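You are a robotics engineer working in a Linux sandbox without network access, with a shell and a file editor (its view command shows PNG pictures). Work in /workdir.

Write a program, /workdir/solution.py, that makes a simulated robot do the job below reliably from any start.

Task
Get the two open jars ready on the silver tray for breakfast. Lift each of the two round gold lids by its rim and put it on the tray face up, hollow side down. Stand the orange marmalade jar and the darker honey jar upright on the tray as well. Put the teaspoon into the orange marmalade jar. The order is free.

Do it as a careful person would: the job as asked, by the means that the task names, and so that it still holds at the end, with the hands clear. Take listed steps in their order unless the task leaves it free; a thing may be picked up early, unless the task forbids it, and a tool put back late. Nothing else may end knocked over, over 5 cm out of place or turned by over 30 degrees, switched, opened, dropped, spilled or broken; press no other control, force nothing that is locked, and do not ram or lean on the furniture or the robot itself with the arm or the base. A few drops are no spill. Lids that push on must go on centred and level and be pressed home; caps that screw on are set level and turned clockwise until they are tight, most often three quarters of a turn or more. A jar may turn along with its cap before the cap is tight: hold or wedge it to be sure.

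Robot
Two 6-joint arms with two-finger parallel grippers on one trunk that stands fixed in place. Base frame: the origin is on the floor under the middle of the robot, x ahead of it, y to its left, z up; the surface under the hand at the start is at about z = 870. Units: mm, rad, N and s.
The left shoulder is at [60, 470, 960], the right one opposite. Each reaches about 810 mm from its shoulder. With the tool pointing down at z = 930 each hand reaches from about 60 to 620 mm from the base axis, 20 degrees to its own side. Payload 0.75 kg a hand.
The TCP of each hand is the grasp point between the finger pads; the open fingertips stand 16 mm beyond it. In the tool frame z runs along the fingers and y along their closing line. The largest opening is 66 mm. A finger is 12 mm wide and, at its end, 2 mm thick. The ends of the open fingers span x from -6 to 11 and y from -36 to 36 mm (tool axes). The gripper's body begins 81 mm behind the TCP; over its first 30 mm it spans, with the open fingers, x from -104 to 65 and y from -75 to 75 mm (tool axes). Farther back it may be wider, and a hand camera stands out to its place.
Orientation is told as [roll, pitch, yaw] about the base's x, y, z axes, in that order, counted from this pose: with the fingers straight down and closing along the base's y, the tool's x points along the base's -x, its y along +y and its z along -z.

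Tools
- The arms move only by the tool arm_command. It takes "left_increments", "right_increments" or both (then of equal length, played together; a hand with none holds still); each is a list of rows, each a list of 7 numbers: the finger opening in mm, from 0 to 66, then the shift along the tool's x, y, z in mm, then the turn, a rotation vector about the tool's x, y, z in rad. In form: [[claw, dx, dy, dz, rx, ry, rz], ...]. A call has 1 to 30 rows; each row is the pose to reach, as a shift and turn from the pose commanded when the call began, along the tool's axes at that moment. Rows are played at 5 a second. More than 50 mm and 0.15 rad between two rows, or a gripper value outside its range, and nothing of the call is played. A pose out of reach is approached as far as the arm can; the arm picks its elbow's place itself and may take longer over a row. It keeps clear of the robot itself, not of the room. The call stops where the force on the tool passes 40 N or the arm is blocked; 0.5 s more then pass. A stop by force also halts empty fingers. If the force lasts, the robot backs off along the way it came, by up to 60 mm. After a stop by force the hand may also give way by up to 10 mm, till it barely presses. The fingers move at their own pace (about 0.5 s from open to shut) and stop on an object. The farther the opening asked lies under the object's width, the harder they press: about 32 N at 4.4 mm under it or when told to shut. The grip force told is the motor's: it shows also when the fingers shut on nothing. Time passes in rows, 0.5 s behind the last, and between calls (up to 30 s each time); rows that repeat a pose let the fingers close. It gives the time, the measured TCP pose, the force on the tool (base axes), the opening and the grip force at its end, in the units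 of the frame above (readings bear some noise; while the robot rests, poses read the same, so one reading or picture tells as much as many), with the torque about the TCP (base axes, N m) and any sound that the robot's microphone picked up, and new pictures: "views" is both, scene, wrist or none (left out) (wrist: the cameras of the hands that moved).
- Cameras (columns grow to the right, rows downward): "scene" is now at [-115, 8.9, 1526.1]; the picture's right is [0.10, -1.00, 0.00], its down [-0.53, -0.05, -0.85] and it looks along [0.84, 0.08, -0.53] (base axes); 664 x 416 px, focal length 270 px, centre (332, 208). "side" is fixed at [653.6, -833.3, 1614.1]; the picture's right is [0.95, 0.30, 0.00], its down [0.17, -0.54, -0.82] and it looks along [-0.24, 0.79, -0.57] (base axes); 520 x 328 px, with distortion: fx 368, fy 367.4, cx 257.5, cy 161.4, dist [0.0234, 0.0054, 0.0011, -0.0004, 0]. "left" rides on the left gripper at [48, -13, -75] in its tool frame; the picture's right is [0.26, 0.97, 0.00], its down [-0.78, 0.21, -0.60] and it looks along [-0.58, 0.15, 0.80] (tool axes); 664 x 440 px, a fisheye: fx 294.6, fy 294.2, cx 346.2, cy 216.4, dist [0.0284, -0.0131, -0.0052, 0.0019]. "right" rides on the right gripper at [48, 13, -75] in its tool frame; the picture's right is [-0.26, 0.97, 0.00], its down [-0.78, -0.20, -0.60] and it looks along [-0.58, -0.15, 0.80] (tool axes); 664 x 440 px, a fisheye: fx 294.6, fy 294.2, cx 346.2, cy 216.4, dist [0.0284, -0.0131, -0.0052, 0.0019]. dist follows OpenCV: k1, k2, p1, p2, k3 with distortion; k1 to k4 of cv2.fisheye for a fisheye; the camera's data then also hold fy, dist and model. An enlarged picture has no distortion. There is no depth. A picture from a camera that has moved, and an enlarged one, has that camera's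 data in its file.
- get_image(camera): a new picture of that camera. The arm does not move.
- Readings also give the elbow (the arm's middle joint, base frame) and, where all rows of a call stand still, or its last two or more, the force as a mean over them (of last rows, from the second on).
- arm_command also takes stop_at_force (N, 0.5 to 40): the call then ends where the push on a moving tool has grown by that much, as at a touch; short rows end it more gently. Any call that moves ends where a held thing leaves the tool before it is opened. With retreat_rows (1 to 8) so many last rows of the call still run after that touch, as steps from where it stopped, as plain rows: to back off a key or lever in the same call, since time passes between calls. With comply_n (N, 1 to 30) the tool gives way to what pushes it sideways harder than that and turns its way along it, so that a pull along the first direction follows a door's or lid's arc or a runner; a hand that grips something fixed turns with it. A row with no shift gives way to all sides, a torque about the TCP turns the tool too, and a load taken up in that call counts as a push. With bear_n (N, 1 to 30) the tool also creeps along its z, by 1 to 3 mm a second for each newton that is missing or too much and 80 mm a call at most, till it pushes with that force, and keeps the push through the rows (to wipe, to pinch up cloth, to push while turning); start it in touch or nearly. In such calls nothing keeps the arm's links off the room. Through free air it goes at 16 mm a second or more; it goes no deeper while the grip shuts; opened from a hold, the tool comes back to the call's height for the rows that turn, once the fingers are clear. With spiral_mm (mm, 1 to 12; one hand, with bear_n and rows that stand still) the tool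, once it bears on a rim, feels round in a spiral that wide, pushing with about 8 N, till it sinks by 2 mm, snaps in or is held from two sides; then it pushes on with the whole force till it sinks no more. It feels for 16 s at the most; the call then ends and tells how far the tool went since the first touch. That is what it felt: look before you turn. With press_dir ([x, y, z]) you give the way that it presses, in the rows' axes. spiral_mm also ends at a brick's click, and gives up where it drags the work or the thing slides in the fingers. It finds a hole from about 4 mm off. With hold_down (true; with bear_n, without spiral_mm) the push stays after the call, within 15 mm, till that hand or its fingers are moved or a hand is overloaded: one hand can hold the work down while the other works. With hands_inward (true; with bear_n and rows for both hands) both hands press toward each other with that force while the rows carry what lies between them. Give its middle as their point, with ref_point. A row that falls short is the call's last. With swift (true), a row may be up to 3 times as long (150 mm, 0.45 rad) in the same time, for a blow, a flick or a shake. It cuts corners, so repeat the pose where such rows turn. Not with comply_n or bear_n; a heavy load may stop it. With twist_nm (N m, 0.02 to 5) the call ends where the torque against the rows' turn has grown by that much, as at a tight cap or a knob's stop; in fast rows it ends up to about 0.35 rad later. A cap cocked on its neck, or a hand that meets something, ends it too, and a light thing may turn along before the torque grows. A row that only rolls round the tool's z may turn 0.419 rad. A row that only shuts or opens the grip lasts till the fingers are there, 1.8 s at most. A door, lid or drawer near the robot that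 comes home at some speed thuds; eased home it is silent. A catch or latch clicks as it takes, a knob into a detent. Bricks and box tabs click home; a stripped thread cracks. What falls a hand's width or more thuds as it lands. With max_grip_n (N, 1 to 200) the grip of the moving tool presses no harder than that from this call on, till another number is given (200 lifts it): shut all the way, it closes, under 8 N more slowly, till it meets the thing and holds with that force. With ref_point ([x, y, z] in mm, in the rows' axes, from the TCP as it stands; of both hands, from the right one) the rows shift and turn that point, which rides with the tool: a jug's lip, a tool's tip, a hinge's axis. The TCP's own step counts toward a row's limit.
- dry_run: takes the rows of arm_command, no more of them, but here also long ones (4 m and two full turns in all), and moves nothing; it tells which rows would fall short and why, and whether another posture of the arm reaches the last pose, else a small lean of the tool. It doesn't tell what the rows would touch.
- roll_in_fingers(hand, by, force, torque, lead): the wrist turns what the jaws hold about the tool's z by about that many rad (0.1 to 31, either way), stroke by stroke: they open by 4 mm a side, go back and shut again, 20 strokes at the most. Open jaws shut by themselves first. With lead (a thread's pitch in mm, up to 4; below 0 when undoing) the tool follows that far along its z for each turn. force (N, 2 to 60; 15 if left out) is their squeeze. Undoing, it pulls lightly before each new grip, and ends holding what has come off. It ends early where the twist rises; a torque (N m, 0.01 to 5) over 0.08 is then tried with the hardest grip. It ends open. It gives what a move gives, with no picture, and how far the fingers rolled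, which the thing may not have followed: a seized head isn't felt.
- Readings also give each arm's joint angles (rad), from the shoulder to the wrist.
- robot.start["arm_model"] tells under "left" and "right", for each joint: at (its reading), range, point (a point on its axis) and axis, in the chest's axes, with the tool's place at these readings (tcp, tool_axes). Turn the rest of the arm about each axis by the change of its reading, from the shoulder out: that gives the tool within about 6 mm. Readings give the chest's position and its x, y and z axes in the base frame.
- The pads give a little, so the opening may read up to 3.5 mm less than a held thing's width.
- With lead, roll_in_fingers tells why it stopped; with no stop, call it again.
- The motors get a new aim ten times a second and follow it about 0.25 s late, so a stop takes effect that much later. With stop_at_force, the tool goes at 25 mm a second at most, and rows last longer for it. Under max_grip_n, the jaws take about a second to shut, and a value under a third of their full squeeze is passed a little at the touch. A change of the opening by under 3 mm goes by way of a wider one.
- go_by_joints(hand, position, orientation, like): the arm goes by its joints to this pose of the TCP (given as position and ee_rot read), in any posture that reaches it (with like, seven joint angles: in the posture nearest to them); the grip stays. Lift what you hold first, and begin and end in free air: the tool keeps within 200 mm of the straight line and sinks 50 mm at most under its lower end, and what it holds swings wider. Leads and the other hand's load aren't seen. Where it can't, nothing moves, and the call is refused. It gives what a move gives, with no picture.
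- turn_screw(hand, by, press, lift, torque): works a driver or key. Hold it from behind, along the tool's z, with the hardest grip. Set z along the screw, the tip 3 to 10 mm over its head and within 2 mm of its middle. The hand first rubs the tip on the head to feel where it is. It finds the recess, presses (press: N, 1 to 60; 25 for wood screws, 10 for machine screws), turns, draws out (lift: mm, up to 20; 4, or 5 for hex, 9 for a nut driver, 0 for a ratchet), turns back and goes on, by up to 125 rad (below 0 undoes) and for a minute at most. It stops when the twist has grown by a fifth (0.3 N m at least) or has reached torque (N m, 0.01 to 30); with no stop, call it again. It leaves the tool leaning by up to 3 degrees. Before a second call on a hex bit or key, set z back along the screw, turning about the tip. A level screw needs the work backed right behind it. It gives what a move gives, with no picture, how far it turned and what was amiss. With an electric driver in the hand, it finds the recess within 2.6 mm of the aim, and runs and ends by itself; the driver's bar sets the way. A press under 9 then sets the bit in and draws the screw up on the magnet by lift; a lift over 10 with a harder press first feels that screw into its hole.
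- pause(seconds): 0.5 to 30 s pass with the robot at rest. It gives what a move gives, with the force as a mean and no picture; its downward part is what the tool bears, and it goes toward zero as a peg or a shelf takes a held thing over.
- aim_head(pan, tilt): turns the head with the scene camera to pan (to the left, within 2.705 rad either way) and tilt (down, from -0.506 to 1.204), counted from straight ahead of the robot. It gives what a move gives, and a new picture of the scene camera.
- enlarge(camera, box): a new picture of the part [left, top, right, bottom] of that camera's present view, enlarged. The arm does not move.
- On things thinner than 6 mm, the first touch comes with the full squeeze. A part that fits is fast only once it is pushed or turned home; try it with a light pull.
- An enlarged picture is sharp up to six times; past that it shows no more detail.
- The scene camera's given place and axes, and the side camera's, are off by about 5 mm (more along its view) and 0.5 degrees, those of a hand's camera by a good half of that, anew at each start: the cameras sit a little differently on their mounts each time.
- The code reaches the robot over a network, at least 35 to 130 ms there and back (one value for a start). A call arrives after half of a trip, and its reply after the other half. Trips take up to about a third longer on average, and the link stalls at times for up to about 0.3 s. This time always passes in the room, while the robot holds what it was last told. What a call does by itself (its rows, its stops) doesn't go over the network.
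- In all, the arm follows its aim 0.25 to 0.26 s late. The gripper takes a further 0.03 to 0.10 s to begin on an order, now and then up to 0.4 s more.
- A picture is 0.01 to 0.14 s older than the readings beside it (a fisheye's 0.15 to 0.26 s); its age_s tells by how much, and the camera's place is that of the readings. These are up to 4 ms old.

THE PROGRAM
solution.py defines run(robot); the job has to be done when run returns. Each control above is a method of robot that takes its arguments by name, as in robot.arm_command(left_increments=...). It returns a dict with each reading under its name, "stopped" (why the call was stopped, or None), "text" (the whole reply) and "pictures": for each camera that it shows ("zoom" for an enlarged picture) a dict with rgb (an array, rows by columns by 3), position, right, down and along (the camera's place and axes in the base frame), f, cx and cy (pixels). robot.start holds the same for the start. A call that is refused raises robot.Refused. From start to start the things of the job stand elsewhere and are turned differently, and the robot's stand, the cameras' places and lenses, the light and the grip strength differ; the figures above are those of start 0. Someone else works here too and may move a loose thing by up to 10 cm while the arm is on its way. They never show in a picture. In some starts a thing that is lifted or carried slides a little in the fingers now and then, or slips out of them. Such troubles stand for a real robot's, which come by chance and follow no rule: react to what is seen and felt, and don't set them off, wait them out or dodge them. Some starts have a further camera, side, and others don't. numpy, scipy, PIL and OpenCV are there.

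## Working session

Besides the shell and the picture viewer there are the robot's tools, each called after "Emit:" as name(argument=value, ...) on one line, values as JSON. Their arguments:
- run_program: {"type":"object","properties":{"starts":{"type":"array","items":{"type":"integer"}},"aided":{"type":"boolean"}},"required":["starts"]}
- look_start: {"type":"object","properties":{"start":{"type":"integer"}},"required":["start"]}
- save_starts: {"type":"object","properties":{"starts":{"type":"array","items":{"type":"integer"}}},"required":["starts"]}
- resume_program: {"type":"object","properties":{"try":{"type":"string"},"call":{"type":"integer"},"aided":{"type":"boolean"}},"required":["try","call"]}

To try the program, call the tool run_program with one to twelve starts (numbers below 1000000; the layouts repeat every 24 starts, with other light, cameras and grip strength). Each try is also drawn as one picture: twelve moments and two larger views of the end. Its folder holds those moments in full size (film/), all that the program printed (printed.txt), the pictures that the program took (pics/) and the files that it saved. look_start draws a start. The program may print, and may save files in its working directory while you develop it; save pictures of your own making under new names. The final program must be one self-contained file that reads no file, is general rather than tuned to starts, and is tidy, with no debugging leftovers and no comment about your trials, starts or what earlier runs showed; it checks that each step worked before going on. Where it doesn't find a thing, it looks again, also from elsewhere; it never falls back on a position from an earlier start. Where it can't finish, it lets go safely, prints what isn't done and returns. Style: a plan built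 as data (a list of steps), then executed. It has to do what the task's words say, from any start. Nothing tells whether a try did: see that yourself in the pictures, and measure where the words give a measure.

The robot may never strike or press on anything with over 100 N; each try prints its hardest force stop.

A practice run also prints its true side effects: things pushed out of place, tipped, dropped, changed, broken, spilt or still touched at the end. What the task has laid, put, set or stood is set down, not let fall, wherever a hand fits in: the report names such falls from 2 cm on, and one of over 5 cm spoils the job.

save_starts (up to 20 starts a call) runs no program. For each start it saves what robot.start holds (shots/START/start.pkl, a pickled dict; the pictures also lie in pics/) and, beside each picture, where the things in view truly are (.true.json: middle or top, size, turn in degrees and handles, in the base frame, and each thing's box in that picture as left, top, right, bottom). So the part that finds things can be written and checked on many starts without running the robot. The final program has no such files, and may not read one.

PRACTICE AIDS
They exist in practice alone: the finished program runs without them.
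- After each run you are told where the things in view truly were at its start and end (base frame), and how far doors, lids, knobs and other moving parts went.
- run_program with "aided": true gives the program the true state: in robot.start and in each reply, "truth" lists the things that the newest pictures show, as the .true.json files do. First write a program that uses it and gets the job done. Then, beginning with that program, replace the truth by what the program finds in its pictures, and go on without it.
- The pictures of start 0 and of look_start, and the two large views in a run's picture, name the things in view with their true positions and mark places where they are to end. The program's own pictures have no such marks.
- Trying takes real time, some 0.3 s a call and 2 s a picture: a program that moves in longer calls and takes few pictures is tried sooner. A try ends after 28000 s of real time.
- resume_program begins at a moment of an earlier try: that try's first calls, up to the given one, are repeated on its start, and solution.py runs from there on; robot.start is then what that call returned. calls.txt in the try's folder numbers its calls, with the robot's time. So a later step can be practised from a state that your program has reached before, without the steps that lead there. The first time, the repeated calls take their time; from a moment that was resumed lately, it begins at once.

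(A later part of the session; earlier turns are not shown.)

```bash
cd /workdir && cat src/e_find.py src/f_plan.py
```

```text
# ---------------------------------------------------------------- finding things

@dataclass(frozen=True, eq=False)
class Kind:
    """A kind of round thing: how it looks and how it is taken."""
    shape: Round
    colour: callable
    cover: float                # the least part of it that shows this colour
    glass: bool = False
    width: float = 0.0          # where the fingers take it
    hold: tuple = (0.0, 0.0)    # the height of that place, and how far it lies beyond the TCP
    pitches: tuple = ()         # leans of the tool, in degrees, the best first
    approach: tuple = ()        # stations on the way in, as (back, up) from the grasp


JAR_PITCHES = (35, 45, 55, 65, 75)
JAR_APPROACH = ((150, 120), (100, 60), (55, 30), (33, 18))
LID = Kind(LID_SHAPE, gold, 0.65, False, 60.0, (9.5, 11.0), (25, 35, 12, 45), ((120, 180), (34, 72), (14, 32), (7, 17)))
MARMALADE = Kind(MARMALADE_SHAPE, orange, 0.25, True, 56.0, (96.0, 6.0), JAR_PITCHES, JAR_APPROACH)
HONEY = Kind(HONEY_SHAPE, amber, 0.15, True, 53.5, (89.0, 6.0), JAR_PITCHES, JAR_APPROACH)
CUP = Kind(CUP_SHAPE, scarlet, 0.7)

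TRAY, SPOON, MARMALADE_JAR = "tray", "teaspoon", "marmalade jar"
KINDS = {"cup": CUP, MARMALADE_JAR: MARMALADE, "honey jar": HONEY, "first lid": LID, "second lid": LID}
TO_MOVE = tuple(name for name, kind in KINDS.items() if kind.pitches)
WORK_MIDDLE, WORK_HALF = np.array([600.0, 0.0, TABLE]), np.array([360.0, 780.0])


def silhouette(view, points, margin):
    """The part of the picture that these points span, widened by margin mm."""
    hull = cv2.convexHull(np.clip(view.pixels(points), -5000, 5000).round().astype(np.int32))
    region = cv2.fillConvexPoly(np.zeros(view.rgb.shape[:2], np.float32), hull, 1)
    return cv2.dilate(region, disc(margin * view.scale(points.mean(axis=0))))


def outline_mask(view, colours, kind, at):
    if kind.glass:
        return solid_mask(colours, np.clip(4 * view.scale(at), 2, 4))
    return cv2.morphologyEx(kind.colour(colours), cv2.MORPH_CLOSE, disc(np.clip(2 * view.scale(at), 1, 3)))


def find_round(view, colours, free, kind):
    """Where a thing of that kind stands on the counter, or None."""
    core = kind.shape.core
    tint = blurred(kind.colour(colours) * free, 0.8)
    places = grid((AHEAD, WORK_HALF[0], 8), (LEFT, WORK_HALF[1], 8))
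    pose, cover = match(view, tint, (core, np.full(len(core), 1 / len(core))), [upright(WORK_MIDDLE)], places)
    DEBUG.append(round(float(cover),2))
    if cover < kind.cover:
        return None
    mask, toward = outline_mask(view, colours, kind, pose.at), level(heading(pose.at - view.pose.at))
    shifts = grid((toward, 12 + 0.45 * kind.shape.height, 3), (np.cross(UP, toward), 24, 3))
    pose = seek(view, mask, kind.shape.outline, pose, shifts, 1.5)[0]
    found = fit(view, mask, kind.shape.outline, pose, pose, pose.at, [8, 8, 0, 0, 0, 0], 4, 1.0 * kind.glass)
    DEBUG.append('/%.2f'%found.support)
    return found.pose if kind is CUP or (found.visible > 0.8 and found.support > 0.5) else None


def from_above(view, image, cell, height):
    """The image laid out on the counter's plane, and the places of its cells."""
    x, y = (np.arange(-half, half + 1, cell) for half in WORK_HALF + 100)
    places = WORK_MIDDLE + np.stack([*np.meshgrid(x, y, indexing="ij"), np.zeros((len(x), len(y)))], axis=2)
    return sample(image, view.pixels(places + height * UP)), places


def sweep(layout, places, pattern, yaws):
    """The pose on the counter at which a flat pattern agrees best with a mask laid out from above."""
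    points, weights = pattern
    cell = places[1, 0, 0] - places[0, 0, 0]
    half = int(np.abs(np.linalg.norm(points[:, :2], axis=1)).max() / cell) + 2
    best = (-np.inf, None)
    for yaw in yaws:
        kernel = np.zeros((2 * half + 1,) * 2, np.float32)
        np.add.at(kernel, tuple((half + (points @ about_z(yaw).T)[:, :2] / cell).round().astype(int).T), weights)
        scores = cv2.filter2D(layout, -1, kernel, borderType=cv2.BORDER_CONSTANT)
        if scores.max() > best[0]:
            best = scores.max(), upright(places[np.unravel_index(scores.argmax(), scores.shape)], yaw)
    return best[1]


def spun(pose, half, step):
    """The pose turned about its own upright by all angles on a grid."""
    return [pose.times(upright((0, 0, 0), angle)) for angle in np.arange(-half, half + step / 2, step)]


def find_tray(view, colours, free):
    edges = ramp(edginess(colours), 0.02, 0.08) * view.usable * free
    edges = blurred(edges, max(3 * view.scale(WORK_MIDDLE), 0.7))
    rough = sweep(*from_above(view, edges, 6, 6), TRAY_PATTERN, np.radians(np.arange(0, 180, 3)))
    pose, score = match(view, edges, TRAY_PATTERN, spun(rough, 0.04, 0.008), grid((AHEAD, 8, 2), (LEFT, 8, 2)))
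    DEBUG.append(round(float(score),2))
    return pose if score > 0.3 else None


def find_spoon(view, colours, free):
    """The teaspoon is a narrow thing that is lighter or darker than the plain surface round it."""
    grey, places = from_above(view, colours.mean(axis=2), 2.5, 5)
    plain = cv2.medianBlur(np.clip(grey * 100, 0, 255).astype(np.uint8), 27) / np.float32(100)
    patches = ndimage.label(plain > 0.68)[0]
    largest = (patches == np.bincount(patches[patches > 0], minlength=1).argmax()).astype(np.uint8)
    counter = cv2.erode(cv2.fillConvexPoly(largest * 0, cv2.convexHull(cv2.findNonZero(largest)), 1), disc(2))
    open_counter = counter * from_above(view, free * view.usable, 2.5, 5)[0]
    glints = ramp(grey / np.maximum(plain, 0.85), 1.15, 1.35) * open_counter * (plain > 0.6)
    odd = ramp(np.abs(grey / (plain + 0.01) - 1), 0.1, 0.3) * open_counter * ramp(blurred(glints, 16), 0.001, 0.005)
    rough = sweep(blurred(odd, 0.8), places, SPOON_PATTERN, np.radians(np.arange(0, 360, 6)))
    mask = blurred(steel_mask(colours) * free, 0.7)
    pose, score = match(view, mask, SPOON_PATTERN, spun(rough, 0.09, 0.03), grid((AHEAD, 10, 2), (LEFT, 10, 2)))
    DEBUG.append(round(float(score),2))
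    return pose if score > 0.3 else None


def search(view, scene, wanted):
    """The scene with those of the wanted things added that this view shows."""
    scene = dict(scene)
    colours = balanced(view, scene[TRAY].at if TRAY in scene else WORK_MIDDLE)
    free = np.ones_like(view.usable)
    for name, kind in KINDS.items():
        if name not in scene and (name in wanted or kind is CUP):
            pose = find_round(view, colours, free, kind)
            scene.update({name: pose} if pose else {})
        if name in scene:
            free *= 1 - silhouette(view, kind.shape.outline(scene[name], view.pose.at)[0], 10)
    if TRAY not in scene:
        pose = find_tray(view, colours, free)
        scene.update({TRAY: pose} if pose else {})
    if SPOON not in scene and SPOON in wanted:
        if TRAY in scene:
            corners = np.array([(1, 1, 0), (-1, 1, 0), (-1, -1, 0), (1, -1, 0)])
            outer, inner = (scene[TRAY].place(corners * [*(TRAY_HALF - inset), 0] + 8 * UP) for inset in (-12, 30))
            free *= 1 - silhouette(view, outer, 0) + silhouette(view, inner, 0)
        pose = find_spoon(view, colours, free)
        scene.update({SPOON: pose} if pose else {})
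    return scene


# ---------------------------------------------------------------- the plan

@dataclass(frozen=True, eq=False)
class Step:
    """One hand takes one thing and sets it down at spot; the teaspoon goes into the marmalade."""
    name: str
    hand: str
    pitch: float
    skew: float = 0.0           # of the tool from the arm's plane
    spot: np.ndarray = None


LIFT = 36.0
MOST_TWIST = 2.97
DIP_PITCH = np.radians(76)
HANDLE, FINGERTIPS = np.array([-52.0, 0.0, 0.0]), np.array([3.0, 0.0, 16.0])
JAR_FLOOR = 7.0
WRIST = np.array([0.0, 0.0, -HAND_LENGTH])
HEAD = np.array([-120.0, 0.0, 1505.0])


def hand_points(opening):
    """Points on the outside of a hand, in the tool frame."""
    fingers = [(3 + front * (6 + 0.3 * back), side * (opening / 2 + out * (3 + 0.35 * back)), 16 - back)
               for back in (0, 20, 45, 70) for front in (-1, 1) for side in (-1, 1) for out in (0, 1)]
    rail = itertools.product((-30, 30), (-75, -38, 0, 38, 75), (-81, -111))
    brackets = itertools.product((-104, -67, 65), (-35, 0, 35), (-81, -111))
    wrist = [45 * level(angle) - back * UP for angle in np.arange(6) * np.pi / 3 for back in (150, 200)]
    return np.array([*fingers, *rail, *brackets, *wrist], float)


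def grasp_pose(step, foot, back=0.0, up=0.0):
    """The tool pose that holds a round thing, or a station on the way to it."""
    height, depth = KINDS[step.name].hold
    centre, axis = foot.place(height * UP), foot.axes[:, 2]
    yaw = bearing(step.hand, centre) + step.skew
    axes = tool_axes(yaw, step.pitch - np.arctan2(axis @ level(yaw), axis[2]))
    axes = axes @ about_z(np.arctan((axis @ axes[:, 1]) / (axis @ axes[:, 0])))
    return Pose(centre - depth * axes[:, 2] - back * level(yaw) + up * UP, axes)


def handle_pose(step, spoon, up=0.0):
    """The tool pose that has the spoon's handle between the fingertips and its bowl in the camera's view."""
    point = spoon.place(HANDLE)
    plane = bearing(step.hand, point)
    twist = np.clip(wrap(plane - heading(spoon.axes[:, 0])), -MOST_TWIST, MOST_TWIST)
    axes = tool_axes(plane - twist, step.pitch)
    pose = Pose(point + up * UP - axes @ FINGERTIPS, axes)
    return within_reach(step.hand, pose) if up > 40 else pose


def dip_pose(hand, side, in_hand, point):
    """The tool pose, fingers nearly level and camera on top, that brings in_hand (tool frame) to point."""
    at = point
    for _ in range(3):
        axes = tool_axes(bearing(hand, at), DIP_PITCH, side * MOST_TWIST)
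        at = point - axes @ in_hand
    return Pose(at, axes)


def within_reach(hand, pose):
    """The pose, drawn toward the shoulder if the arm would be stretched."""
    wrist = pose.place(WRIST) - SHOULDER[hand]
    excess = np.hypot(*wrist[:2]) - np.sqrt(585.0 ** 2 - wrist[2] ** 2)
    return pose.shifted(-max(excess, 0) * level(heading(wrist)))


def tray_margin(tray, points):
    """How far the points lie inside the tray's flat floor."""
    return (TRAY_HALF - TRAY_WALL - np.abs(tray.local(points)[..., :2])).min(axis=-1)


def on_tray(scene, name):
    return tray_margin(scene[TRAY], scene[name].at) > KINDS[name].shape.radius


def room(points, scene, *without):
    """How far each set of points (the last axis but one) stays from the things of the scene."""
    least = np.full(points.shape[:-2], 100.0)
    for name in set(scene) - set(without):
        x, y, z = np.moveaxis(scene[name].local(points), -1, 0)
        if name == TRAY:
            aside, top = np.abs(tray_margin(scene[TRAY], points) + TRAY_WALL / 2) - TRAY_WALL / 2, TRAY_HEIGHT
        elif name == SPOON:
            aside, top = np.hypot(np.maximum(np.abs(x) - 55, 0), y) - 15, 14.0
        else:
            aside, top = np.hypot(x, y) - KINDS[name].shape.radius, KINDS[name].shape.height
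        least = np.minimum(least, np.maximum(aside, z - top).min(axis=-1))
    return least


def shortfall(value, ample, least):
    """A cost that is 0 where value is ample, rises to 9 where it is the least allowed, and is endless below."""
    return np.where(value < least, np.inf, 9 * (np.maximum(ample - value, 0) / (ample - least)) ** 2)


def strain(hand, wrists):
    """The cost of reaching so far with the wrist (the last axis but one runs over its places)."""
    return shortfall(-np.linalg.norm(wrists - SHOULDER[hand], axis=-1).max(axis=-1), -540, -598)


def carried(hand, points, foot, spots):
    """Points that ride with a thing, once it has been taken from foot to each of the spots."""
    turns = turn((bearing(hand, spots) - bearing(hand, foot))[:, None] * UP)
    return spots[:, None] + (points - foot) @ turns.transpose(0, 2, 1)


def sight_line(foot):
    return foot[..., None, :] + unit(HEAD - foot)[..., None, :] * np.array([[50.0], [90.0], [130.0]])


def placing_costs(step, scene, spots):
    """The cost of taking the step's thing from where it is to each of the spots."""
    kind, foot = KINDS[step.name], scene[step.name]
    poses = [grasp_pose(step, foot, *station) for station in ((0, 0), (0, LIFT), *kind.approach[1:])]
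    wrists = np.array([pose.place(WRIST) for pose in poses])
    hand = np.array([pose.place(hand_points(OPEN)) for pose in poses])
    taking = strain(step.hand, wrists) + shortfall(room(np.vstack(hand), scene, step.name), 22, 0)
    costs = taking + strain(step.hand, carried(step.hand, wrists, foot.at, spots))
    fine = np.isfinite(costs)
    if fine.any():
        ring = foot.at + np.array([0 * UP] + [kind.shape.radius * level(angle) for angle in np.arange(12) * np.pi / 6])
        gap = room(carried(step.hand, np.vstack([*hand, ring]), foot.at, spots[fine]), scene, step.name)
        for part in np.linspace(0.15, 0.85, 6):
            midway = carried(step.hand, np.vstack([hand[1], ring + LIFT * UP]), foot.at, foot.at + part * (spots[fine] - foot.at))
            gap = np.minimum(gap, room(midway, scene, step.name) + 14)
        costs[fine] += shortfall(gap, 36, 6) + 0.003 * apart(spots[fine], foot.at)
    return costs


def tray_spots(name, scene):
    """Spots on the tray and their costs: away from the rim, and lids not behind jars as the head sees them."""
    kind, tray = KINDS[name], scene[TRAY]
    spots = tray.place(grid((AHEAD, TRAY_HALF[0], 16), (LEFT, TRAY_HALF[1], 16)))
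    costs = shortfall(tray_margin(tray, spots) - kind.shape.radius, 34, 12)
    costs += 0.004 * (130 + (spots - tray.at) @ AHEAD * (-1 if kind.glass else 1))
    for other in set(TO_MOVE) & set(scene) - {name}:
        if kind.glass or KINDS[other].glass:
            offsets = (scene[other].at - spots) * (1 if kind.glass else -1)
            behind = level(heading(tray.at - HEAD))
            gap = np.linalg.norm(offsets - np.clip(offsets @ behind, 0, 115)[:, None] * behind, axis=1)
            costs += 4 * ramp(gap, 85, 45) * on_tray(scene, other)
    return spots[np.isfinite(costs)], costs[np.isfinite(costs)]


def counter_spots(name, scene, next_hand):
    """Spots beside the tray where one hand can leave a thing for the other, and their costs."""
    spots = np.array([540.0, 0.0, TABLE]) + grid((AHEAD, 200, 40), (LEFT, 320, 40))
    spots = spots[tray_margin(scene[TRAY], spots) < -TRAY_WALL - KINDS[name].shape.radius]
    return spots, 7 + (np.maximum(apart(spots, SHOULDER[next_hand]) - 560, 0) / 50) ** 2


def ways_to_move(name, scene, hand, spots, spot_costs):
    """The cheapest steps, with their costs, that take the thing to one of the spots, no two of them close."""
    ways = []
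    for (rank, pitch), skew in itertools.product(enumerate(KINDS[name].pitches), (0.0, 0.5, -0.5)):
        step, extra = Step(name, hand, np.radians(pitch), skew), 0.5 * rank + 5 * abs(skew)
        if not ways or extra + spot_costs.min() < min(cost for cost, _ in ways) + 0.6:
            costs = extra + spot_costs + placing_costs(step, scene, spots)
            ways += [(cost, replace(step, spot=spot)) for cost, spot in zip(costs, spots) if np.isfinite(cost)]
    chosen = []
    for cost, step in sorted(ways, key=lambda way: way[0]):
        if len(chosen) < 5 and all(apart(step.spot, other.spot) > 55 for _, other in chosen):
            chosen.append((cost, step))
    return chosen


def ways_to_dip(scene):
    ways, jar = [], scene[MARMALADE_JAR]
    for hand, (rank, pitch) in itertools.product(HANDS, enumerate((8, 0, 18, -8, 28))):
        step = Step(SPOON, hand, np.radians(pitch))
        take = handle_pose(step, scene[SPOON])
        tip = take.local(scene[SPOON].place((70, 0, 11)))
        dips = [dip_pose(hand, side, tip, jar.place(height * UP)) for side in (-1, 1) for height in (JAR_FLOOR, 140)]
        cost = rank + strain(hand, take.place([WRIST])) + strain(hand, np.array([pose.place(WRIST) for pose in dips]))
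        cost += shortfall(room(take.place(hand_points(24)), scene, SPOON), 20, -2)
        cost += shortfall(room(np.vstack([pose.place(hand_points(24)) for pose in dips]), scene, SPOON, MARMALADE_JAR), 25, 3)
        ways.append((float(cost), step))
    return [way for way in ways if np.isfinite(way[0])]


def ways_to_do(name, scene):
    if name == SPOON:
        return ways_to_dip(scene)
    ways = [way for hand in HANDS for way in ways_to_move(name, scene, hand, *tray_spots(name, scene))]
    if min((cost for cost, _ in ways), default=np.inf) > 9:
        for hand, other in (HANDS, HANDS[::-1]):
            if apart(scene[name].at, SHOULDER[other]) > 640:
                ways += ways_to_move(name, scene, hand, *counter_spots(name, scene, other))[:2]
    return ways


def make_plan(scene, to_do):
    """A list of steps that does as many of these things as can be done, the spoon last.

    A best-first search: a part of a plan is judged by its cost and by what the rest would cost at best.
    """
    order, tried = itertools.count(), set()
    queue, best = [(0.0, next(order), 0.0, [], scene, frozenset(to_do))], ((len(to_do), 0.0), [])
    while queue and best[0][0] and len(tried) < 80:
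        _, _, total, steps, now, left = heapq.heappop(queue)
        layout = frozenset((step.name, step.spot is None or tuple(step.spot.round())) for step in steps)
        if layout in tried:
            continue
        tried.add(layout)
        best = min(best, ((len(left), total), steps), key=lambda entry: entry[0])
        ways = {name: ways_to_do(name, now) for name in sorted(left) if name != SPOON or MARMALADE_JAR not in left}
        least = {name: 1.0 + 1.2 * min([cost for cost, _ in ways.get(name, [(0, None)])] + [30]) for name in left}
        for name in sorted(left - {SPOON} or left):
            for cost, step in ways.get(name, ()):
                then = now if name == SPOON else {**now, name: upright(step.spot)}
                rest = left - {name} if name == SPOON or on_tray(then, name) else left
                outlook = total + cost + sum(least[other] if other != name else 2.0 for other in rest)
                heapq.heappush(queue, (outlook, next(order), total + cost, steps + [step], then, rest))
    return best[1]
```

```bash
cd /workdir && cat src/g_hand.py src/h_do.py dev/log.py dev/common.py
```

```text
# ---------------------------------------------------------------- a hand with its camera

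class Hand(Arm):
    """An arm and its camera. What the camera shows is told in the frame of the arm's own readings."""

    def __init__(self, robot, hand):
        super().__init__(robot, hand)
        self.mount, self.mount_support = None, 0.0

    def look(self):
        view = View(self.robot.get_image(camera=self.hand)["pictures"][self.hand])
        view.pose = self.pose.holding(view.pose)
        if self.opening == OPEN and self.mount_support < 0.99:
            self.find_mount(view)
        view.pose = self.pose.times(self.mount or view.pose)
        return view

    def find_mount(self, view):
        """Works out where the camera truly sits from where it sees the fingertips."""
        mask, outline, tool = finger_mask(view), finger_outline(OPEN), upright((0, 0, 0))
        start = seek(view, mask, outline, tool, grid((AHEAD, 10, 1), (LEFT, 10, 1), (UP, 9, 3)), 2)[0]
        found = fit(view, mask, outline, start, tool, view.pose.at, [3, 3, 3, 0.005, 0.005, 0.005], 5)
        if found.support > max(self.mount_support, 0.9):
            self.mount, self.mount_support = found.pose.holding(view.pose), found.support

    def sight(self, name, expected, span):
        """The pose of a round thing that is expected within span of that pose."""
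        kind, view = KINDS[name], self.look()
        colours = balanced(view, expected.at)
        mask = outline_mask(view, colours, kind, expected.at)
        shifts = grid((AHEAD, span, 3), (LEFT, span, 3), (UP, min(span, 21), 3))
        start = seek(view, mask, kind.shape.outline, expected, shifts, 3)[0]
        found = fit(view, mask, kind.shape.outline, start, expected, self.pose.at, [10, 10, 10, 0.06, 0.06, 0.06],
                    8, 1.0 * kind.glass)
        cover = sample(kind.colour(colours), view.pixels(found.pose.place(kind.shape.core))[None]).mean()
        LOG('sight', name, view, found, cover, self, expected)
        if found.support < 0.55 or cover < 0.6 * kind.cover:
            raise Trouble(f"the {self.hand} hand does not see the {name} where it was")
        return found.pose

    def sight_spoon(self, expected, span, rise):
        """The pose of the spoon on the counter, expected within span and rise of that pose."""
        view = self.look()
        mask = steel_mask(balanced(view, expected.at))
        shifts = grid((AHEAD, span, 3), (LEFT, span, 3), (UP, rise, 6))
        pose = match(view, blurred(mask, 2.5), SPOON_PATTERN, spun(expected, 0.12, 0.06), shifts)[0]
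        shifts = grid((AHEAD, 4, 1), (LEFT, 4, 1), (UP, min(rise, 4), 2))
        pose, score = match(view, blurred(mask, 1.2), SPOON_PATTERN, spun(pose, 0.045, 0.015), shifts)
        LOG('spoon', view, pose, score, self, expected)
        if score < 0.3:
            raise Trouble(f"the {self.hand} hand does not see the teaspoon where it was")
        return pose

    def check_hold(self, name, width):
        if abs(self.width - width) > 5:
            raise Trouble(f"the {name} is not in the {self.hand} hand")

    def park(self):
        side = 0.5 if self.hand == "left" else -0.5
        self.swing(Pose(SHOULDER[self.hand] + 260 * level(side) + 200 * UP, tool_axes(side, 0.0)), within=20)


# ---------------------------------------------------------------- the steps

def take(hand, step, foot):
    """Closes in on a round thing by sight and grips it; returns its pose."""
    kind = KINDS[step.name]
    hand.swing(within_reach(hand.hand, grasp_pose(step, foot, *kind.approach[0])))
    for station, span, within in zip(kind.approach[1:], (27, 9, 6), (12, 4, 1.5)):
        for _ in range(3):
            hand.go(grasp_pose(step, foot, *station), within=0.6 * within)
            foot = hand.sight(step.name, foot, span)
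            if hand.pose.gap(grasp_pose(step, foot, *station))[0] < within:
                break
    hand.follow(straight(hand.hand, hand.pose, grasp_pose(step, foot), 6.0), learn=False)
    LOG('at', 'grasp', hand, grasp_pose(step, foot))
    hand.grip(0.0)
    LOG('at', 'gripped', hand, grasp_pose(step, foot))
    hand.check_hold(step.name, kind.width)
    return foot


def move(hand, step, scene):
    kind = KINDS[step.name]
    foot = take(hand, step, scene[step.name])
    grasp = hand.pose
    hand.go(grasp.shifted(LIFT * UP), stride=10.0)
    LOG('at', 'lifted', hand, grasp.shifted(LIFT * UP))
    hand.check_hold(step.name, kind.width)
    LOG('look', hand, 'lifted')
    spot = step.spot + foot.at - scene[step.name].at + TRAY_FLOOR * UP
    swing = (bearing(hand.hand, spot) - bearing(hand.hand, foot.at)) * UP
    down, foot = (pose.turned(swing, foot.at).shifted(spot - foot.at) for pose in (grasp, foot))
    hand.go(down.shifted(LIFT * UP), stride=15.0)
    LOG('at', 'carried', hand, down.shifted(LIFT * UP))
    LOG('look', hand, 'carried')
    hand.go(down.shifted(12 * UP), stride=8.0)
    hand.touch_down(down, 16)
    LOG('at', 'down', hand, down)
    hand.relax()
    LOG('look', hand, 'down')
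    hand.grip(OPEN)
    LOG('at', 'open', hand, down)
    left_at = hand.pose
    away = level(heading(left_at.axes[:, 2]))
    stations = [within_reach(hand.hand, left_at.shifted(up * UP - back * away)) for back, up in kind.approach[::-1]]
    hand.go(stations[0], stride=8.0, within=10)
    hand.go(stations[2], within=10)
    LOG('look', hand, 'left')
    hand.go(stations[3], within=10)


def dip(hand, step, scene):
    spoon = scene[SPOON]
    hand.swing(handle_pose(step, spoon, 190))
    for up, span in ((90, 27), (30, 9)):
        hand.go(handle_pose(step, spoon, up))
        spoon = hand.sight_spoon(spoon, span, 12 if up > 50 else 6)
    hand.opening = 26.0
    hand.go(handle_pose(step, spoon, 14), stride=10.0, within=1.5)
    hand.touch_down(handle_pose(step, spoon), 20)
    LOG('at', 'spoon down', hand, handle_pose(step, spoon))
    LOG('look', hand, 'spoon down')
    grasp = hand.pose
    hand.grip(0.0)
    LOG('at', 'spoon gripped', hand, handle_pose(step, spoon))
    LOG('look', hand, 'spoon gripped')
    hand.go(grasp.shifted(30 * UP), stride=8.0)
    LOG('at', 'spoon lifted', hand, handle_pose(step, spoon))
    LOG('look', hand, 'spoon lifted')
    hand.check_hold(SPOON, 8.0)
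    lying = upright(grasp.place(FINGERTIPS), heading(-grasp.axes[:, 0])).times(upright(-HANDLE))
    held = grasp.holding(lying)
    side = np.sign(hand.joints[5])
    jar = scene[MARMALADE_JAR]
    tip = held.place((70, 0, 11))
    hand.go(within_reach(hand.hand, grasp.shifted(190 * UP)), within=10)
    hand.swing(dip_pose(hand.hand, side, tip, np.r_[grasp.at[:2], TABLE + 170]))
    LOG('look', hand, 'spoon turned')
    hand.go(dip_pose(hand.hand, side, tip, jar.place(140 * UP)))
    LOG('at', 'over jar', hand, dip_pose(hand.hand, side, tip, jar.place(140 * UP)))
    jar = hand.sight(MARMALADE_JAR, jar, 27)
    hand.go(dip_pose(hand.hand, side, tip, jar.place(120 * UP)), within=1.5)
    jar = hand.sight(MARMALADE_JAR, jar, 9)
    hand.go(dip_pose(hand.hand, side, held.place((43, 0, 9)), jar.place(103 * UP)), stride=8.0)
    LOG('look', hand, 'spoon in mouth')
    bottom = dip_pose(hand.hand, side, held.place((20, 0, 9)), jar.place((JAR_FLOOR + 50) * UP))
    hand.go(bottom.shifted(15 * UP), stride=8.0, within=10)
    LOG('at', 'nearly down', hand, bottom.shifted(15 * UP))
    hand.touch_down(bottom, 10)
    LOG('at', 'spoon in', hand, bottom)
    LOG('look', hand, 'spoon in')
    hand.relax()
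    hand.grip(40.0)
    LOG('look', hand, 'spoon free')
    hand.go(hand.pose.shifted(-50 * hand.pose.axes[:, 2] + 20 * UP), stride=10.0, within=10)
    hand.opening = OPEN
    hand.go(hand.pose.shifted(120 * UP), within=10)


def survey(robot):
    view = View(robot.aim_head(pan=0.0, tilt=0.8)["pictures"]["scene"])
    return search(view, {}, (*TO_MOVE, SPOON))


def run(robot):
    hands = {side: Hand(robot, side) for side in HANDS}
    for hand in hands.values():
        hand.park()
    scene = survey(robot)
    LOG('scene', scene)
    plan = make_plan(scene, [*(name for name in TO_MOVE if not on_tray(scene, name)), SPOON])
    for step in plan:
        LOG('step', step)
        hand = hands[step.hand]
        (dip if step.name == SPOON else move)(hand, step, scene)
        if step.spot is not None:
            scene = {**scene, step.name: upright(step.spot)}
        hand.park()


# ---------------------------------------------------------------- development logging
import pickle, time, traceback
from PIL import Image
np.set_printoptions(precision=1, suppress=True, linewidth=200)
_log = open('log.txt', 'w')
DEBUG, _STATE, _DATA = [], dict(truth=None, calls=0, t=0, pics=0), []
def say(*a): print('%3d %5.0f' % (_STATE['calls'], _STATE['t']), *a, file=_log, flush=True)
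def _draw(v, items, name):
    im = np.clip(v.rgb * 1.2, 0, 255).astype(np.uint8)
    for pts, col in items:
        for u in v.pixels(pts):
            if np.all(np.abs(u) < 5000): cv2.circle(im, (int(u[0] * 16), int(u[1] * 16)), 10, col, -1, cv2.LINE_AA, 4)
    cv2.putText(im, '%d %s' % (_STATE['calls'], name), (8, 22), 0, .7, (255, 255, 0), 2)
    Image.fromarray(im).save('v%03d.jpg' % _STATE['calls'], quality=88)
def _truth(name, near):
    key = {'first lid': 'lid', 'second lid': 'lid', 'marmalade jar': 'orange marmalade jar', 'tray': 'baking tray'}.get(name, name)
    c = [t for t in _STATE['truth'] or [] if t['name'] == key]
    return min(c, key=lambda t: apart(np.array(t['centre']), near)) if c else None
def _tell(name, near):
    t = _truth(name, near)
    return 'true %s foot %s tilt %s yaw %s' % (t['centre'][:2], t['foot_top_z'], t['tilt'], t['yaw']) if t else ''
def LOG(what, *a):
    if what == 'sight':
        name, view, found, cover, hand, expected = a
        say(' sight', name, 'sup %.2f vis %.2f cov %.2f' % (found.support, found.visible, cover), 'at', found.pose.at, 'moved', found.pose.at - expected.at,
            'tilt', np.degrees(found.pose.axes[:2, 2] @ about_z(bearing(hand.hand, found.pose.at))[:2, :2]), 'mount %.2f' % hand.mount_support, _tell(name, found.pose.at))
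        _draw(view, [(KINDS[name].shape.outline(found.pose, view.pose.at)[0], (0, 255, 0))], name)
    elif what == 'spoon':
        view, pose, score, hand, expected = a
        say(' spoon', '%.2f' % score, pose.at, 'moved', pose.at - expected.at, 'yaw %.1f' % np.degrees(heading(pose.axes[:, 0])), _tell(SPOON, pose.at))
        _draw(view, [(pose.place(SPOON_PATTERN[0][SPOON_PATTERN[1] < 0]), (0, 255, 0))], 'spoon')
    elif what == 'at':
        tag, hand, goal = a
        say(' ', tag, 'err', (hand.pose.at - goal.at) @ about_z(bearing(hand.hand, goal.at)), 'deg', np.degrees(turn_of(hand.pose.axes @ goal.axes.T) @ about_z(bearing(hand.hand, goal.at))),
            'w %.1f' % hand.width, 'F', hand.force, 'q', hand.joints.round(2).tolist())
    elif what == 'look':
        if not LOOKS: return
        hand, tag = a
        view = hand.look(); _draw(view, [], tag)
        name = _STATE['step'].name
        say('  look', tag, _tell(name, hand.pose.at))
    elif what == 'scene':
        sc = a[0]; out = []
        for n, p in sc.items():
            t = _truth(n, p.at); out.append('%s %s%s' % (n[:3], p.at[:2].round(), '%s' % (p.at - t['centre'])[:2].round() if t else ''))
        say('scene', *out, *DEBUG); DEBUG.clear()
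    elif what == 'step':
        s = _STATE['step'] = a[0]
        say('STEP', s.name, s.hand, round(np.degrees(s.pitch)), s.skew, s.spot)
    else:
        say(what, *a)
class _Spy:
    def __init__(self, robot): self._robot, self.start, self.Refused = robot, robot.start, robot.Refused
    def __getattr__(self, name):
        def call(**k):
            r = getattr(self._robot, name)(**k)
            _STATE['reply'] = r; _STATE['calls'] += 1; _STATE['t'] = r.get('t', _STATE['t'])
            if r.get('truth'): _STATE['truth'] = r['truth']
            if r.get('stopped'): say('STOPPED', r['stopped'])
            for line in r['text'].split('\n'):
                if 'sound' in line or 'heard' in line: say('SOUND', line)
            return r
        return call
_play = Arm.play
_joints = open('joints.txt', 'w')
def _logged_play(self, aims, **options):
    try: _play(self, aims, **options)
    finally:
        f = lambda v: ' '.join('%5d' % round(x * 1000) for x in v)
        print(_STATE['calls'], self.hand[0], 'n%2d' % len(aims), 'q', f(self.joints), '| lag', f(self.joints - joints_for(self.hand, aims[-1])), '| mid', f((self.lag[1] + self.lag[-1]) / 2), '| half', f((self.lag[-1] - self.lag[1]) / 2), '| raw', f(np.array(_STATE['reply'][self.hand + '_joint angles'])[4:]), file=_joints, flush=True)
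Arm.play = _logged_play
_run = run
LOOKS = False
def run(robot):
    try: _run(_Spy(robot))
    except Exception: say(traceback.format_exc()); print(traceback.format_exc()[-300:])
import sys,pickle,glob,os,time
DEBUG=[]
for f in sorted(glob.glob('/workdir/src/[a-z]_*.py')): exec(compile(open(f).read(),f,'exec'))
from PIL import Image
np.set_printoptions(precision=1,suppress=True,linewidth=200)
def draw(v,items,box=None,K=1,gain=1.2,base=None):
    im=np.clip(v.rgb*gain,0,255).astype(np.uint8) if base is None else np.repeat((base*200).astype(np.uint8)[...,None],3,2)
    im=cv2.resize(im,None,fx=K,fy=K,interpolation=cv2.INTER_CUBIC)
    for pts,col in items:
        for u in (v.pixels(pts)+.5)*K-.5:
            if np.all(np.abs(u)<5000): cv2.circle(im,(int(u[0]*16),int(u[1]*16)),12,col,-1,cv2.LINE_AA,4)
    if box is not None:
        im=np.pad(im,((600,600),(600,600),(0,0)))[600+int(box[1]*K):600+int(box[1]*K)+int(box[3]*K),600+int(box[0]*K):600+int(box[0]*K)+int(box[2]*K)]
    return im
def sheet(ims,cols,path='/workdir/dev/m.png'):
    h=max(i.shape[0] for i in ims);w=max(i.shape[1] for i in ims)
    W=np.zeros((h*((len(ims)+cols-1)//cols),w*cols,3),np.uint8)
    for k,i in enumerate(ims): W[h*(k//cols):h*(k//cols)+i.shape[0],w*(k%cols):w*(k%cols)+i.shape[1]]=i
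    Image.fromarray(W).save(path)
def calib(pic,pose,width=66):
    v=View(pic); v.pose=pose.holding(v.pose); I=upright([0,0,0]); F=finger_mask(v); o=finger_outline(width)
    p,sc=seek(v,F,o,I,grid(([1,0,0],10,1),([0,1,0],10,1),([0,0,1],9,3)),2)
    f=fit(v,F,o,p,I,v.pose.at,[3,3,3,.005,.005,.005],5)
    return f.pose.holding(v.pose),f
```

```bash
cd /workdir && cat runs/009_start0/log.txt; echo; cat runs/009_start0/joints.txt | cut -c1-200; ls runs/009_start0 runs/008_start0
```

```text
  3     8 scene cup [862. 151.] mar [712. 365.][10.  6.] hon [ 660. -280.][-0.  3.] fir [ 469. -161.][-1.  3.] sec [473. 360.][3. 4.] tra [554.  98.][-6.  2.] tea [364. 290.][4. 4.] 0.96 /0.93 0.63 /0.83 0.51 /0.95 0.94 /1.00 0.93 /1.00 0.64 0.62
  3     8 STEP first lid right 35 0.0 [522.  18. 870.]
  6    19  sight first lid sup 1.00 vis 1.00 cov 0.96 at [ 470.5 -167.3  867.1] moved [ 1.1 -6.2 -2.9] tilt [ 0.7 -0.3] mount 1.00 true [470.0, -164.0] foot [870.0, 884.0] tilt 0 yaw -180.0
  8    21  sight first lid sup 0.96 vis 1.00 cov 0.99 at [ 472.1 -167.9  867.7] moved [ 1.6 -0.5  0.5] tilt [ 1.1 -0.4] mount 1.00 true [470.0, -164.0] foot [870.0, 884.0] tilt 0 yaw -180.0
 11    23  sight first lid sup 0.92 vis 1.00 cov 0.99 at [ 472.  -167.7  868.2] moved [-0.   0.1  0.6] tilt [ 1.  -0.5] mount 1.00 true [470.0, -164.0] foot [870.0, 884.0] tilt 0 yaw -180.0
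 12    25   grasp err [ 0.5 -1.4  0.9] deg [-0.5 -0.2  0.3] w 66.4 F [-12.6 -10.3   4.7] q [0.63, 0.31, 1.88, 0.0, 0.35, 0.0]
 13    26   gripped err [ 2.2 -0.6  0.6] deg [-0.4 -0.3  0.1] w 58.6 F [-9.1 -6.9  0. ] q [0.63, 0.32, 1.87, 0.0, 0.35, 0.01]
 15    29   lifted err [ 0.4 -0.5  0.2] deg [-0.6 -0.1  0.2] w 58.6 F [14.6  9.5 -1.1] q [0.64, 0.25, 1.83, 0.01, 0.46, -0.0]
 17    35   carried err [-0.1 -1.  -1.7] deg [-0.4  0.4  0.3] w 58.6 F [ 1.2  1.9 -6.3] q [0.8, 0.79, 0.9, 0.01, 0.85, -0.0]
 19    39   down err [ 2.4 -0.9  3.5] deg [-0.5 -1.1  0. ] w 58.6 F [ 9.4  7.7 12.9] q [0.8, 0.81, 0.98, 0.01, 0.73, -0.0]
 21    42   open err [ 3.1 -1.1  3.8] deg [-0.7 -1.6 -0.2] w 65.9 F [5.1 6.9 0. ] q [0.81, 0.81, 0.99, 0.02, 0.71, -0.0]
 25    52 STEP honey jar right 65 0.0 [602. -14. 870.]
 29    60  sight honey jar sup 0.84 vis 0.64 cov 0.38 at [ 659.1 -293.7  865.9] moved [ -0.6 -13.8  -4.1] tilt [-0.1  0.5] mount 1.00 true [660.0, -283.0] foot [870.0, 966.0] tilt 0 yaw -17.0
 31    62  sight honey jar sup 0.64 vis 0.68 cov 0.31 at [ 662.  -290.4  865.8] moved [ 3.   3.3 -0.1] tilt [-1.2  0.2] mount 1.00 true [660.0, -283.0] foot [870.0, 966.0] tilt 0 yaw -17.0
 37    67  sight honey jar sup 0.76 vis 0.65 cov 0.21 at [ 661.  -291.3  866.8] moved [-1.1 -0.9  1. ] tilt [1.  0.3] mount 1.00 true [660.0, -283.0] foot [870.0, 966.0] tilt 0 yaw -17.0
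 43    72  sight honey jar sup 0.76 vis 0.67 cov 0.35 at [ 661.4 -291.1  866.4] moved [ 0.5  0.2 -0.4] tilt [0.  0.5] mount 1.00 true [660.0, -283.0] foot [870.0, 966.0] tilt 0 yaw -17.0
 49    78  sight honey jar sup 0.81 vis 0.67 cov 0.27 at [ 661.6 -290.8  867.1] moved [0.2 0.3 0.6] tilt [0.1 0.5] mount 1.00 true [660.0, -283.0] foot [870.0, 966.0] tilt 0 yaw -17.0
 50    80   grasp err [-1.5 -1.9 -0. ] deg [ 0.2  0.4 -0.3] w 65.9 F [-17.2  -6.1   0.6] q [0.29, 0.45, 1.67, -0.0, -0.11, -0.01]
 51    82   gripped err [-0.4 -0.9  1.8] deg [ 0.2  0.2 -0.3] w 55.4 F [-13.2  -4.1   2.7] q [0.29, 0.46, 1.67, 0.0, -0.11, -0.0]
 53    85   lifted err [-0.2 -1.6  2.2] deg [ 0.1 -0.5 -0.2] w 52.6 F [ -0.5   0.9 -13. ] q [0.29, 0.39, 1.63, 0.0, -0.02, -0.0]
 56    94 STOPPED stopped in row 2 (right hand): the force on the tool passed its limit at 40 N (the readings are from after the stop); the commanded pose is now the measured one
 56    94 Traceback (most recent call last):
  File "solution.py", line 1162, in run
    try: _run(_Spy(robot))
         ~~~~^^^^^^^^^^^^^
  File "solution.py", line 1082, in run
    (dip if step.name == SPOON else move)(hand, step, scene)
    ~~~~~~~~~~~~~~~~~~~~~~~~~~~~~~~~~~~~~^^^^^^^^^^^^^^^^^^^
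  File "solution.py", line 1000, in move
    hand.go(down.shifted(LIFT * UP), stride=15.0)
    ~~~~~~~^^^^^^^^^^^^^^^^^^^^^^^^^^^^^^^^^^^^^^
  File "solution.py", line 256, in go
    self.settle(goal, within)
    ~~~~~~~~~~~^^^^^^^^^^^^^^
  File "solution.py", line 252, in settle
    self.follow([goal])
    ~~~~~~~~~~~^^^^^^^^
  File "solution.py", line 235, in follow
    self.play(aims + aims[-1:])
    ~~~~~~~~~^^^^^^^^^^^^^^^^^^
  File "solution.py", line 1154, in _logged_play
    try: _play(self, aims, **options)
         ~~~~~^^^^^^^^^^^^^^^^^^^^^^^
  File "solution.py", line 220, in play
    raise Trouble(f"the {self.hand} arm was stopped: {reply['stopped']}")
<run_path>.Trouble: the right arm was stopped: stopped in row 2 (right hand): the force on the tool passed its limit at 40 N (the readings are from after the stop); the commanded pose is now the measured one


1 l n19 q   523  -275  1537    33  1891     3 | lag    20    20     0    32     3     0 | mid     0     0     0     0     0     0 | half     3    17    11     1     6     3 | raw    19  1890   -21
2 r n 8 q  -504  -260  1514     0  1897    -6 | lag    -1     0    -1    -1     9    -3 | mid     0     0     0     0     0     0 | half     3    17    11     1     6     3 | raw     0  1897    -5
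4 r n18 q   660  -288  1970    13   851    -2 | lag     6    12    -4    12     8    -5 | mid    -4     9    -6     0     2     0 | half     3     8     5     1     8     3 | raw   -14   852    12
5 r n10 q   636    88  1931     2   515    -7 | lag     1    -4    13     3     8   -10 | mid     9     6     1     0     1     0 | half     3     7     5     1     8     3 | raw    -7   517     0
7 r n 4 q   635   214  1913     0   413     0 | lag     0    -2    15     1     1   -13 | mid     0     3     4     0     1     0 | half     1     7     8     1     8     3 | raw     2   414    -3
9 r n 2 q   634   262  1885     3   407     8 | lag     1    -3    11     2    11    -6 | mid    -1     4     7     0    -6     0 | half     1     7     8     1     8     3 | raw    -5   407    12
10 r n 2 q   630   262  1892    -3   394     7 | lag    -1    -4    -5    -2     8    -8 | mid     0     3     2     0     3     0 | half     1     7     8     1     8     3 | raw     5   394     2
12 r n 6 q   631   311  1879     3   355     3 | lag    -5    -5    11     3     5   -14 | mid    -2     3     3     0     0     0 | half     1     7     8     1     8     3 | raw   -12   356    16
13 r n 4 q   633   315  1874     4   353     9 | lag    -3    -1     5     4     4    -9 | mid    -2     3     3     0     0     0 | half     1     7     8     1     8     3 | raw   -12   356    19
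14 r n 7 q   635   274  1827    11   476     9 | lag    -1    31     7    10     9    -8 | mid    -2     3     3     0     0     0 | half     1     7     8     1     8     3 | raw   -21   476    30
15 r n 2 q   635   252  1829    13   460    -1 | lag     1    32    -9     9    13    -6 | mid    -2    14    -1     0    11     0 | half     1    18     8     1     2     3 | raw   -23   461    21
16 r n20 q   805   795   919     9   831     9 | lag    -2     3    13     5    -3    -2 | mid    -1    14    -1     0    11     0 | half     2    18     8     1     2     3 | raw   -12   834    17
17 r n 2 q   803   794   904     8   851    -3 | lag     2    44     6     4     6    -8 | mid     0    20     5     0     0     0 | half     2    18     8     1     2     3 | raw   -10   855     7
18 r n 6 q   802   813   952     7   783    -3 | lag    -3     8   -16     3    16   -14 | mid     0    23    -2     0     8     0 | half     2    21     8     1     2     3 | raw   -10   784     7
19 r n 8 q   804   814   981    13   728     0 | lag    -2    -3   -21     9    13   -11 | mid     0    26    -5     0    11     0 | half     2    18    11     1     5     3 | raw   -17   731    16
20 r n 1 q   806   814   983    21   721    -3 | lag     1    25    -3     8     4    -3 | mid     0    26    -5     0    11     0 | half     2    18    11     1     5     3 | raw   -28   724    24
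21 r n 4 q   806   812   988    19   715     0 | lag     1    23     2     6    -3     0 | mid     0    26    -5     0    11     0 | half     2    18    11     1     5     3 | raw   -26   719    26
22 r n 5 q   809   768  1028    27   725    -5 | lag     0    47    -8     6     0    -4 | mid     0    26    -5     0    11     0 | half     2    18    11     1     5     3 | raw   -37   728    31
23 r n 5 q   808   605  1114    28   797    -5 | lag     2    45    -9     8     5    -8 | mid     1    28    -1     0     8     0 | half     1    20     7     1     8     3 | raw   -35   798    30
24 r n10 q   816   237  1334    36   936    -4 | lag     2    35    -6    11     3    -8 | mid     1    25    -2     0    13     0 | half     1    20     7     1     8     3 | raw   -38   937    33
25 r n22 q  -506  -299  1524   -10  1886     5 | lag    -1    15    -8    -9    -4     2 | mid     3    16     1     0    11     0 | half     1    20     7     1     8     3 | raw     5  1887    -2
26 r n24 q   312  -146  2078     9    97    -6 | lag     1    -4    -7     9    12    -3 | mid    -3    -5    -1     0     4     0 | half     1    20     7     1     8     3 | raw   -82    99    75
27 r n 2 q   309  -159  2077     3    92    -3 | lag     6    22     8     4     6    -6 | mid     2     5     0     0     4     0 | half     1     9     7     1     8     3 | raw   -14    91     9
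28 r n 6 q   300    73  2017     0   -81    -3 | lag    -2    -5     9     0    13    -6 | mid     3     9     1     0     4     0 | half     2    13     7     1     8     3 | raw   -21   -80    17
30 r n 5 q   292   249  1906     3  -154   -19 | lag     3    -3    12     2     3    -7 | mid    -4     8     2     0     5     0 | half     2    13     7     1     8     3 | raw    17  -152   -38
32 r n 3 q   288   337  1827    -2  -178    -7 | lag     1    -3    15    -1     0    -6 | mid     1    10     5     0    -5     0 | half     2    13     7     1     8     3 | raw   -10  -176     3
33 r n 2 q   290   339  1821     4  -161    -6 | lag    -4    -2    11     3    -2    -4 | mid    -1    10     7     0    -8     0 | half     2    13     7     1     8     3 | raw    21  -161   -28
34 r n 2 q   291   339  1822    -5  -170    -8 | lag    -3    -2    -7    -4     8    -6 | mid    -1    11     3     0     1     0 | half     2    13     7     1     2     3 | raw   -24  -169    16
35 r n 2 q   291   339  1823    -5  -172    -8 | lag    -3    -2    -8    -6    10    -6 | mid    -1    11     2     0     3     0 | half     2    13     9     1     5     3 | raw   -24  -171    16
36 r n 2 q   291   339  1824    -5  -173    -8 | lag    -3    -2    -9    -6    13    -6 | mid    -1    11     0     0     6     0 | half     2    13     9     1     5     3 | raw   -28  -171    19
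38 r n 2 q   292   340  1796     4  -113    -6 | lag     3    -1    12     3    -4    -3 | mid    -1    11     0     0     8     0 | half     2    13     9     1     5     3 | raw    24  -110   -31
39 r n 2 q   287   339  1790    -6   -96   -10 | lag     0    26     9    -5     6    -7 | mid     0    11     1     0     4     0 | half     3    13    10     1     8     3 | raw   -51   -94    40
40 r n 2 q   295   339  1796     7  -114    -4 | lag    -1    27    -8     6    15    -1 | mid    -3    12    -1     0    15     0 | half     3    14    10     1     8     3 | raw    56  -112   -61
41 r n 2 q   294   339  1792     6  -112   -10 | lag     5    29     9     7     0    -1 | mid     0    13     1     0    11     0 | half     1    14     9     1     4     3 | raw    51  -112   -61
42 r n 2 q   286   339  1791    -3  -107    -8 | lag     2    30     8    -2    -1    -5 | mid     2    15     1     0     8     0 | half     3    14     9     1     7     3 | raw   -30  -106    21
44 r n 2 q   292   338  1804     1  -135   -10 | lag    -3    30   -11     0    16     2 | mid    -1    16     1     0     6     0 | half     3    14     9     1     7     3 | raw    28  -134   -38
45 r n 2 q   292   337  1810    -1  -144    -9 | lag     4    31    -8     0     9    -3 | mid     0    17    -1     0     8     0 | half     2    14    10     1     9     3 | raw    -9  -143    -2
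46 r n 2 q   290   337  1808     6  -132   -10 | lag     4    31    13     5    -2    -4 | mid     1    17     2     0     1     0 | half     3    14    10     1     9     3 | raw    42  -129   -52
47 r n 2 q   290   337  1800     3  -133    -3 | lag     4    31     6     4    13     3 | mid     0    17     2     0     3     0 | half     3    14    10     1     6     3 | raw    14  -131   -17
48 r n 2 q   292   336  1811     0  -140   -17 | lag    -2    30   -12     1    10    -5 | mid     0    17    -5     0     5     0 | half     3    14    10     1     8     3 | raw     9  -138   -26
50 r n11 q   288   455  1672     0  -110    -5 | lag     1    -1     8     1     4     1 | mid     1    17    -3     0     2     0 | half     3    14     9     1     8     3 | raw    -7  -110     2
51 r n 4 q   290   455  1667     2  -110    -4 | lag     3    -1     4     3     4     3 | mid     1    17    -3     0     2     0 | half     3    14     9     1     8     3 | raw    14  -110   -19
52 r n 7 q   290   425  1637     1     1    -8 | lag     3    58    17     2     7    -1 | mid     1    17    -3     0     2     0 | half     3    14     9     1     8     3 | raw    65     3   -73
53 r n 2 q   287   394  1630     2   -21    -2 | lag     0    54    20    -1    13     0 | mid     1    30     8     0    14     0 | half     3    27     9     1     8     3 | raw    51   -19   -54
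54 r n29 q   686   657  1204     6   168   -14 | lag    -2    16    21     3     7    -7 | mid     1    27    12     0    10     0 | half     3    27     9     1     3     3 | raw   -40   173    26
55 r n 2 q   689   658  1200     5   168   -11 | lag     1    88    17     4     7    -9 | mid     1    43    12     0    10     0 | half     3    27     9     1     3     3 | raw   -28   169    17
56 r n 2 q   687   657  1201     3   172   -11 | lag     4    96     1     3    11   -10 | mid     1    49    12     0    10     0 | half     3    31     9     1     3     3 | raw   -21   173     9
runs/008_start0:
calls.txt
film
film.png
log.txt
pics
printed.txt
solution.py
v006.jpg
v009.jpg
v015.jpg
v020.jpg
v022.jpg
v030.jpg
v034.jpg
v040.jpg
v046.jpg
v051.jpg
v055.jpg
v060.jpg
v066.jpg
v074.jpg
v086.jpg
v100.jpg
v106.jpg
v112.jpg
v118.jpg
v124.jpg
v129.jpg
v131.jpg
v135.jpg
v139.jpg
v146.jpg
v148.jpg
v152.jpg
v158.jpg
v164.jpg
v169.jpg
v173.jpg
v178.jpg
v183.jpg
v190.jpg
v192.jpg

runs/009_start0:
calls.txt
film
film.png
joints.txt
log.txt
pics
printed.txt
solution.py
v006.jpg
v008.jpg
v011.jpg
v029.jpg
v031.jpg
v037.jpg
v043.jpg
v049.jpg
```

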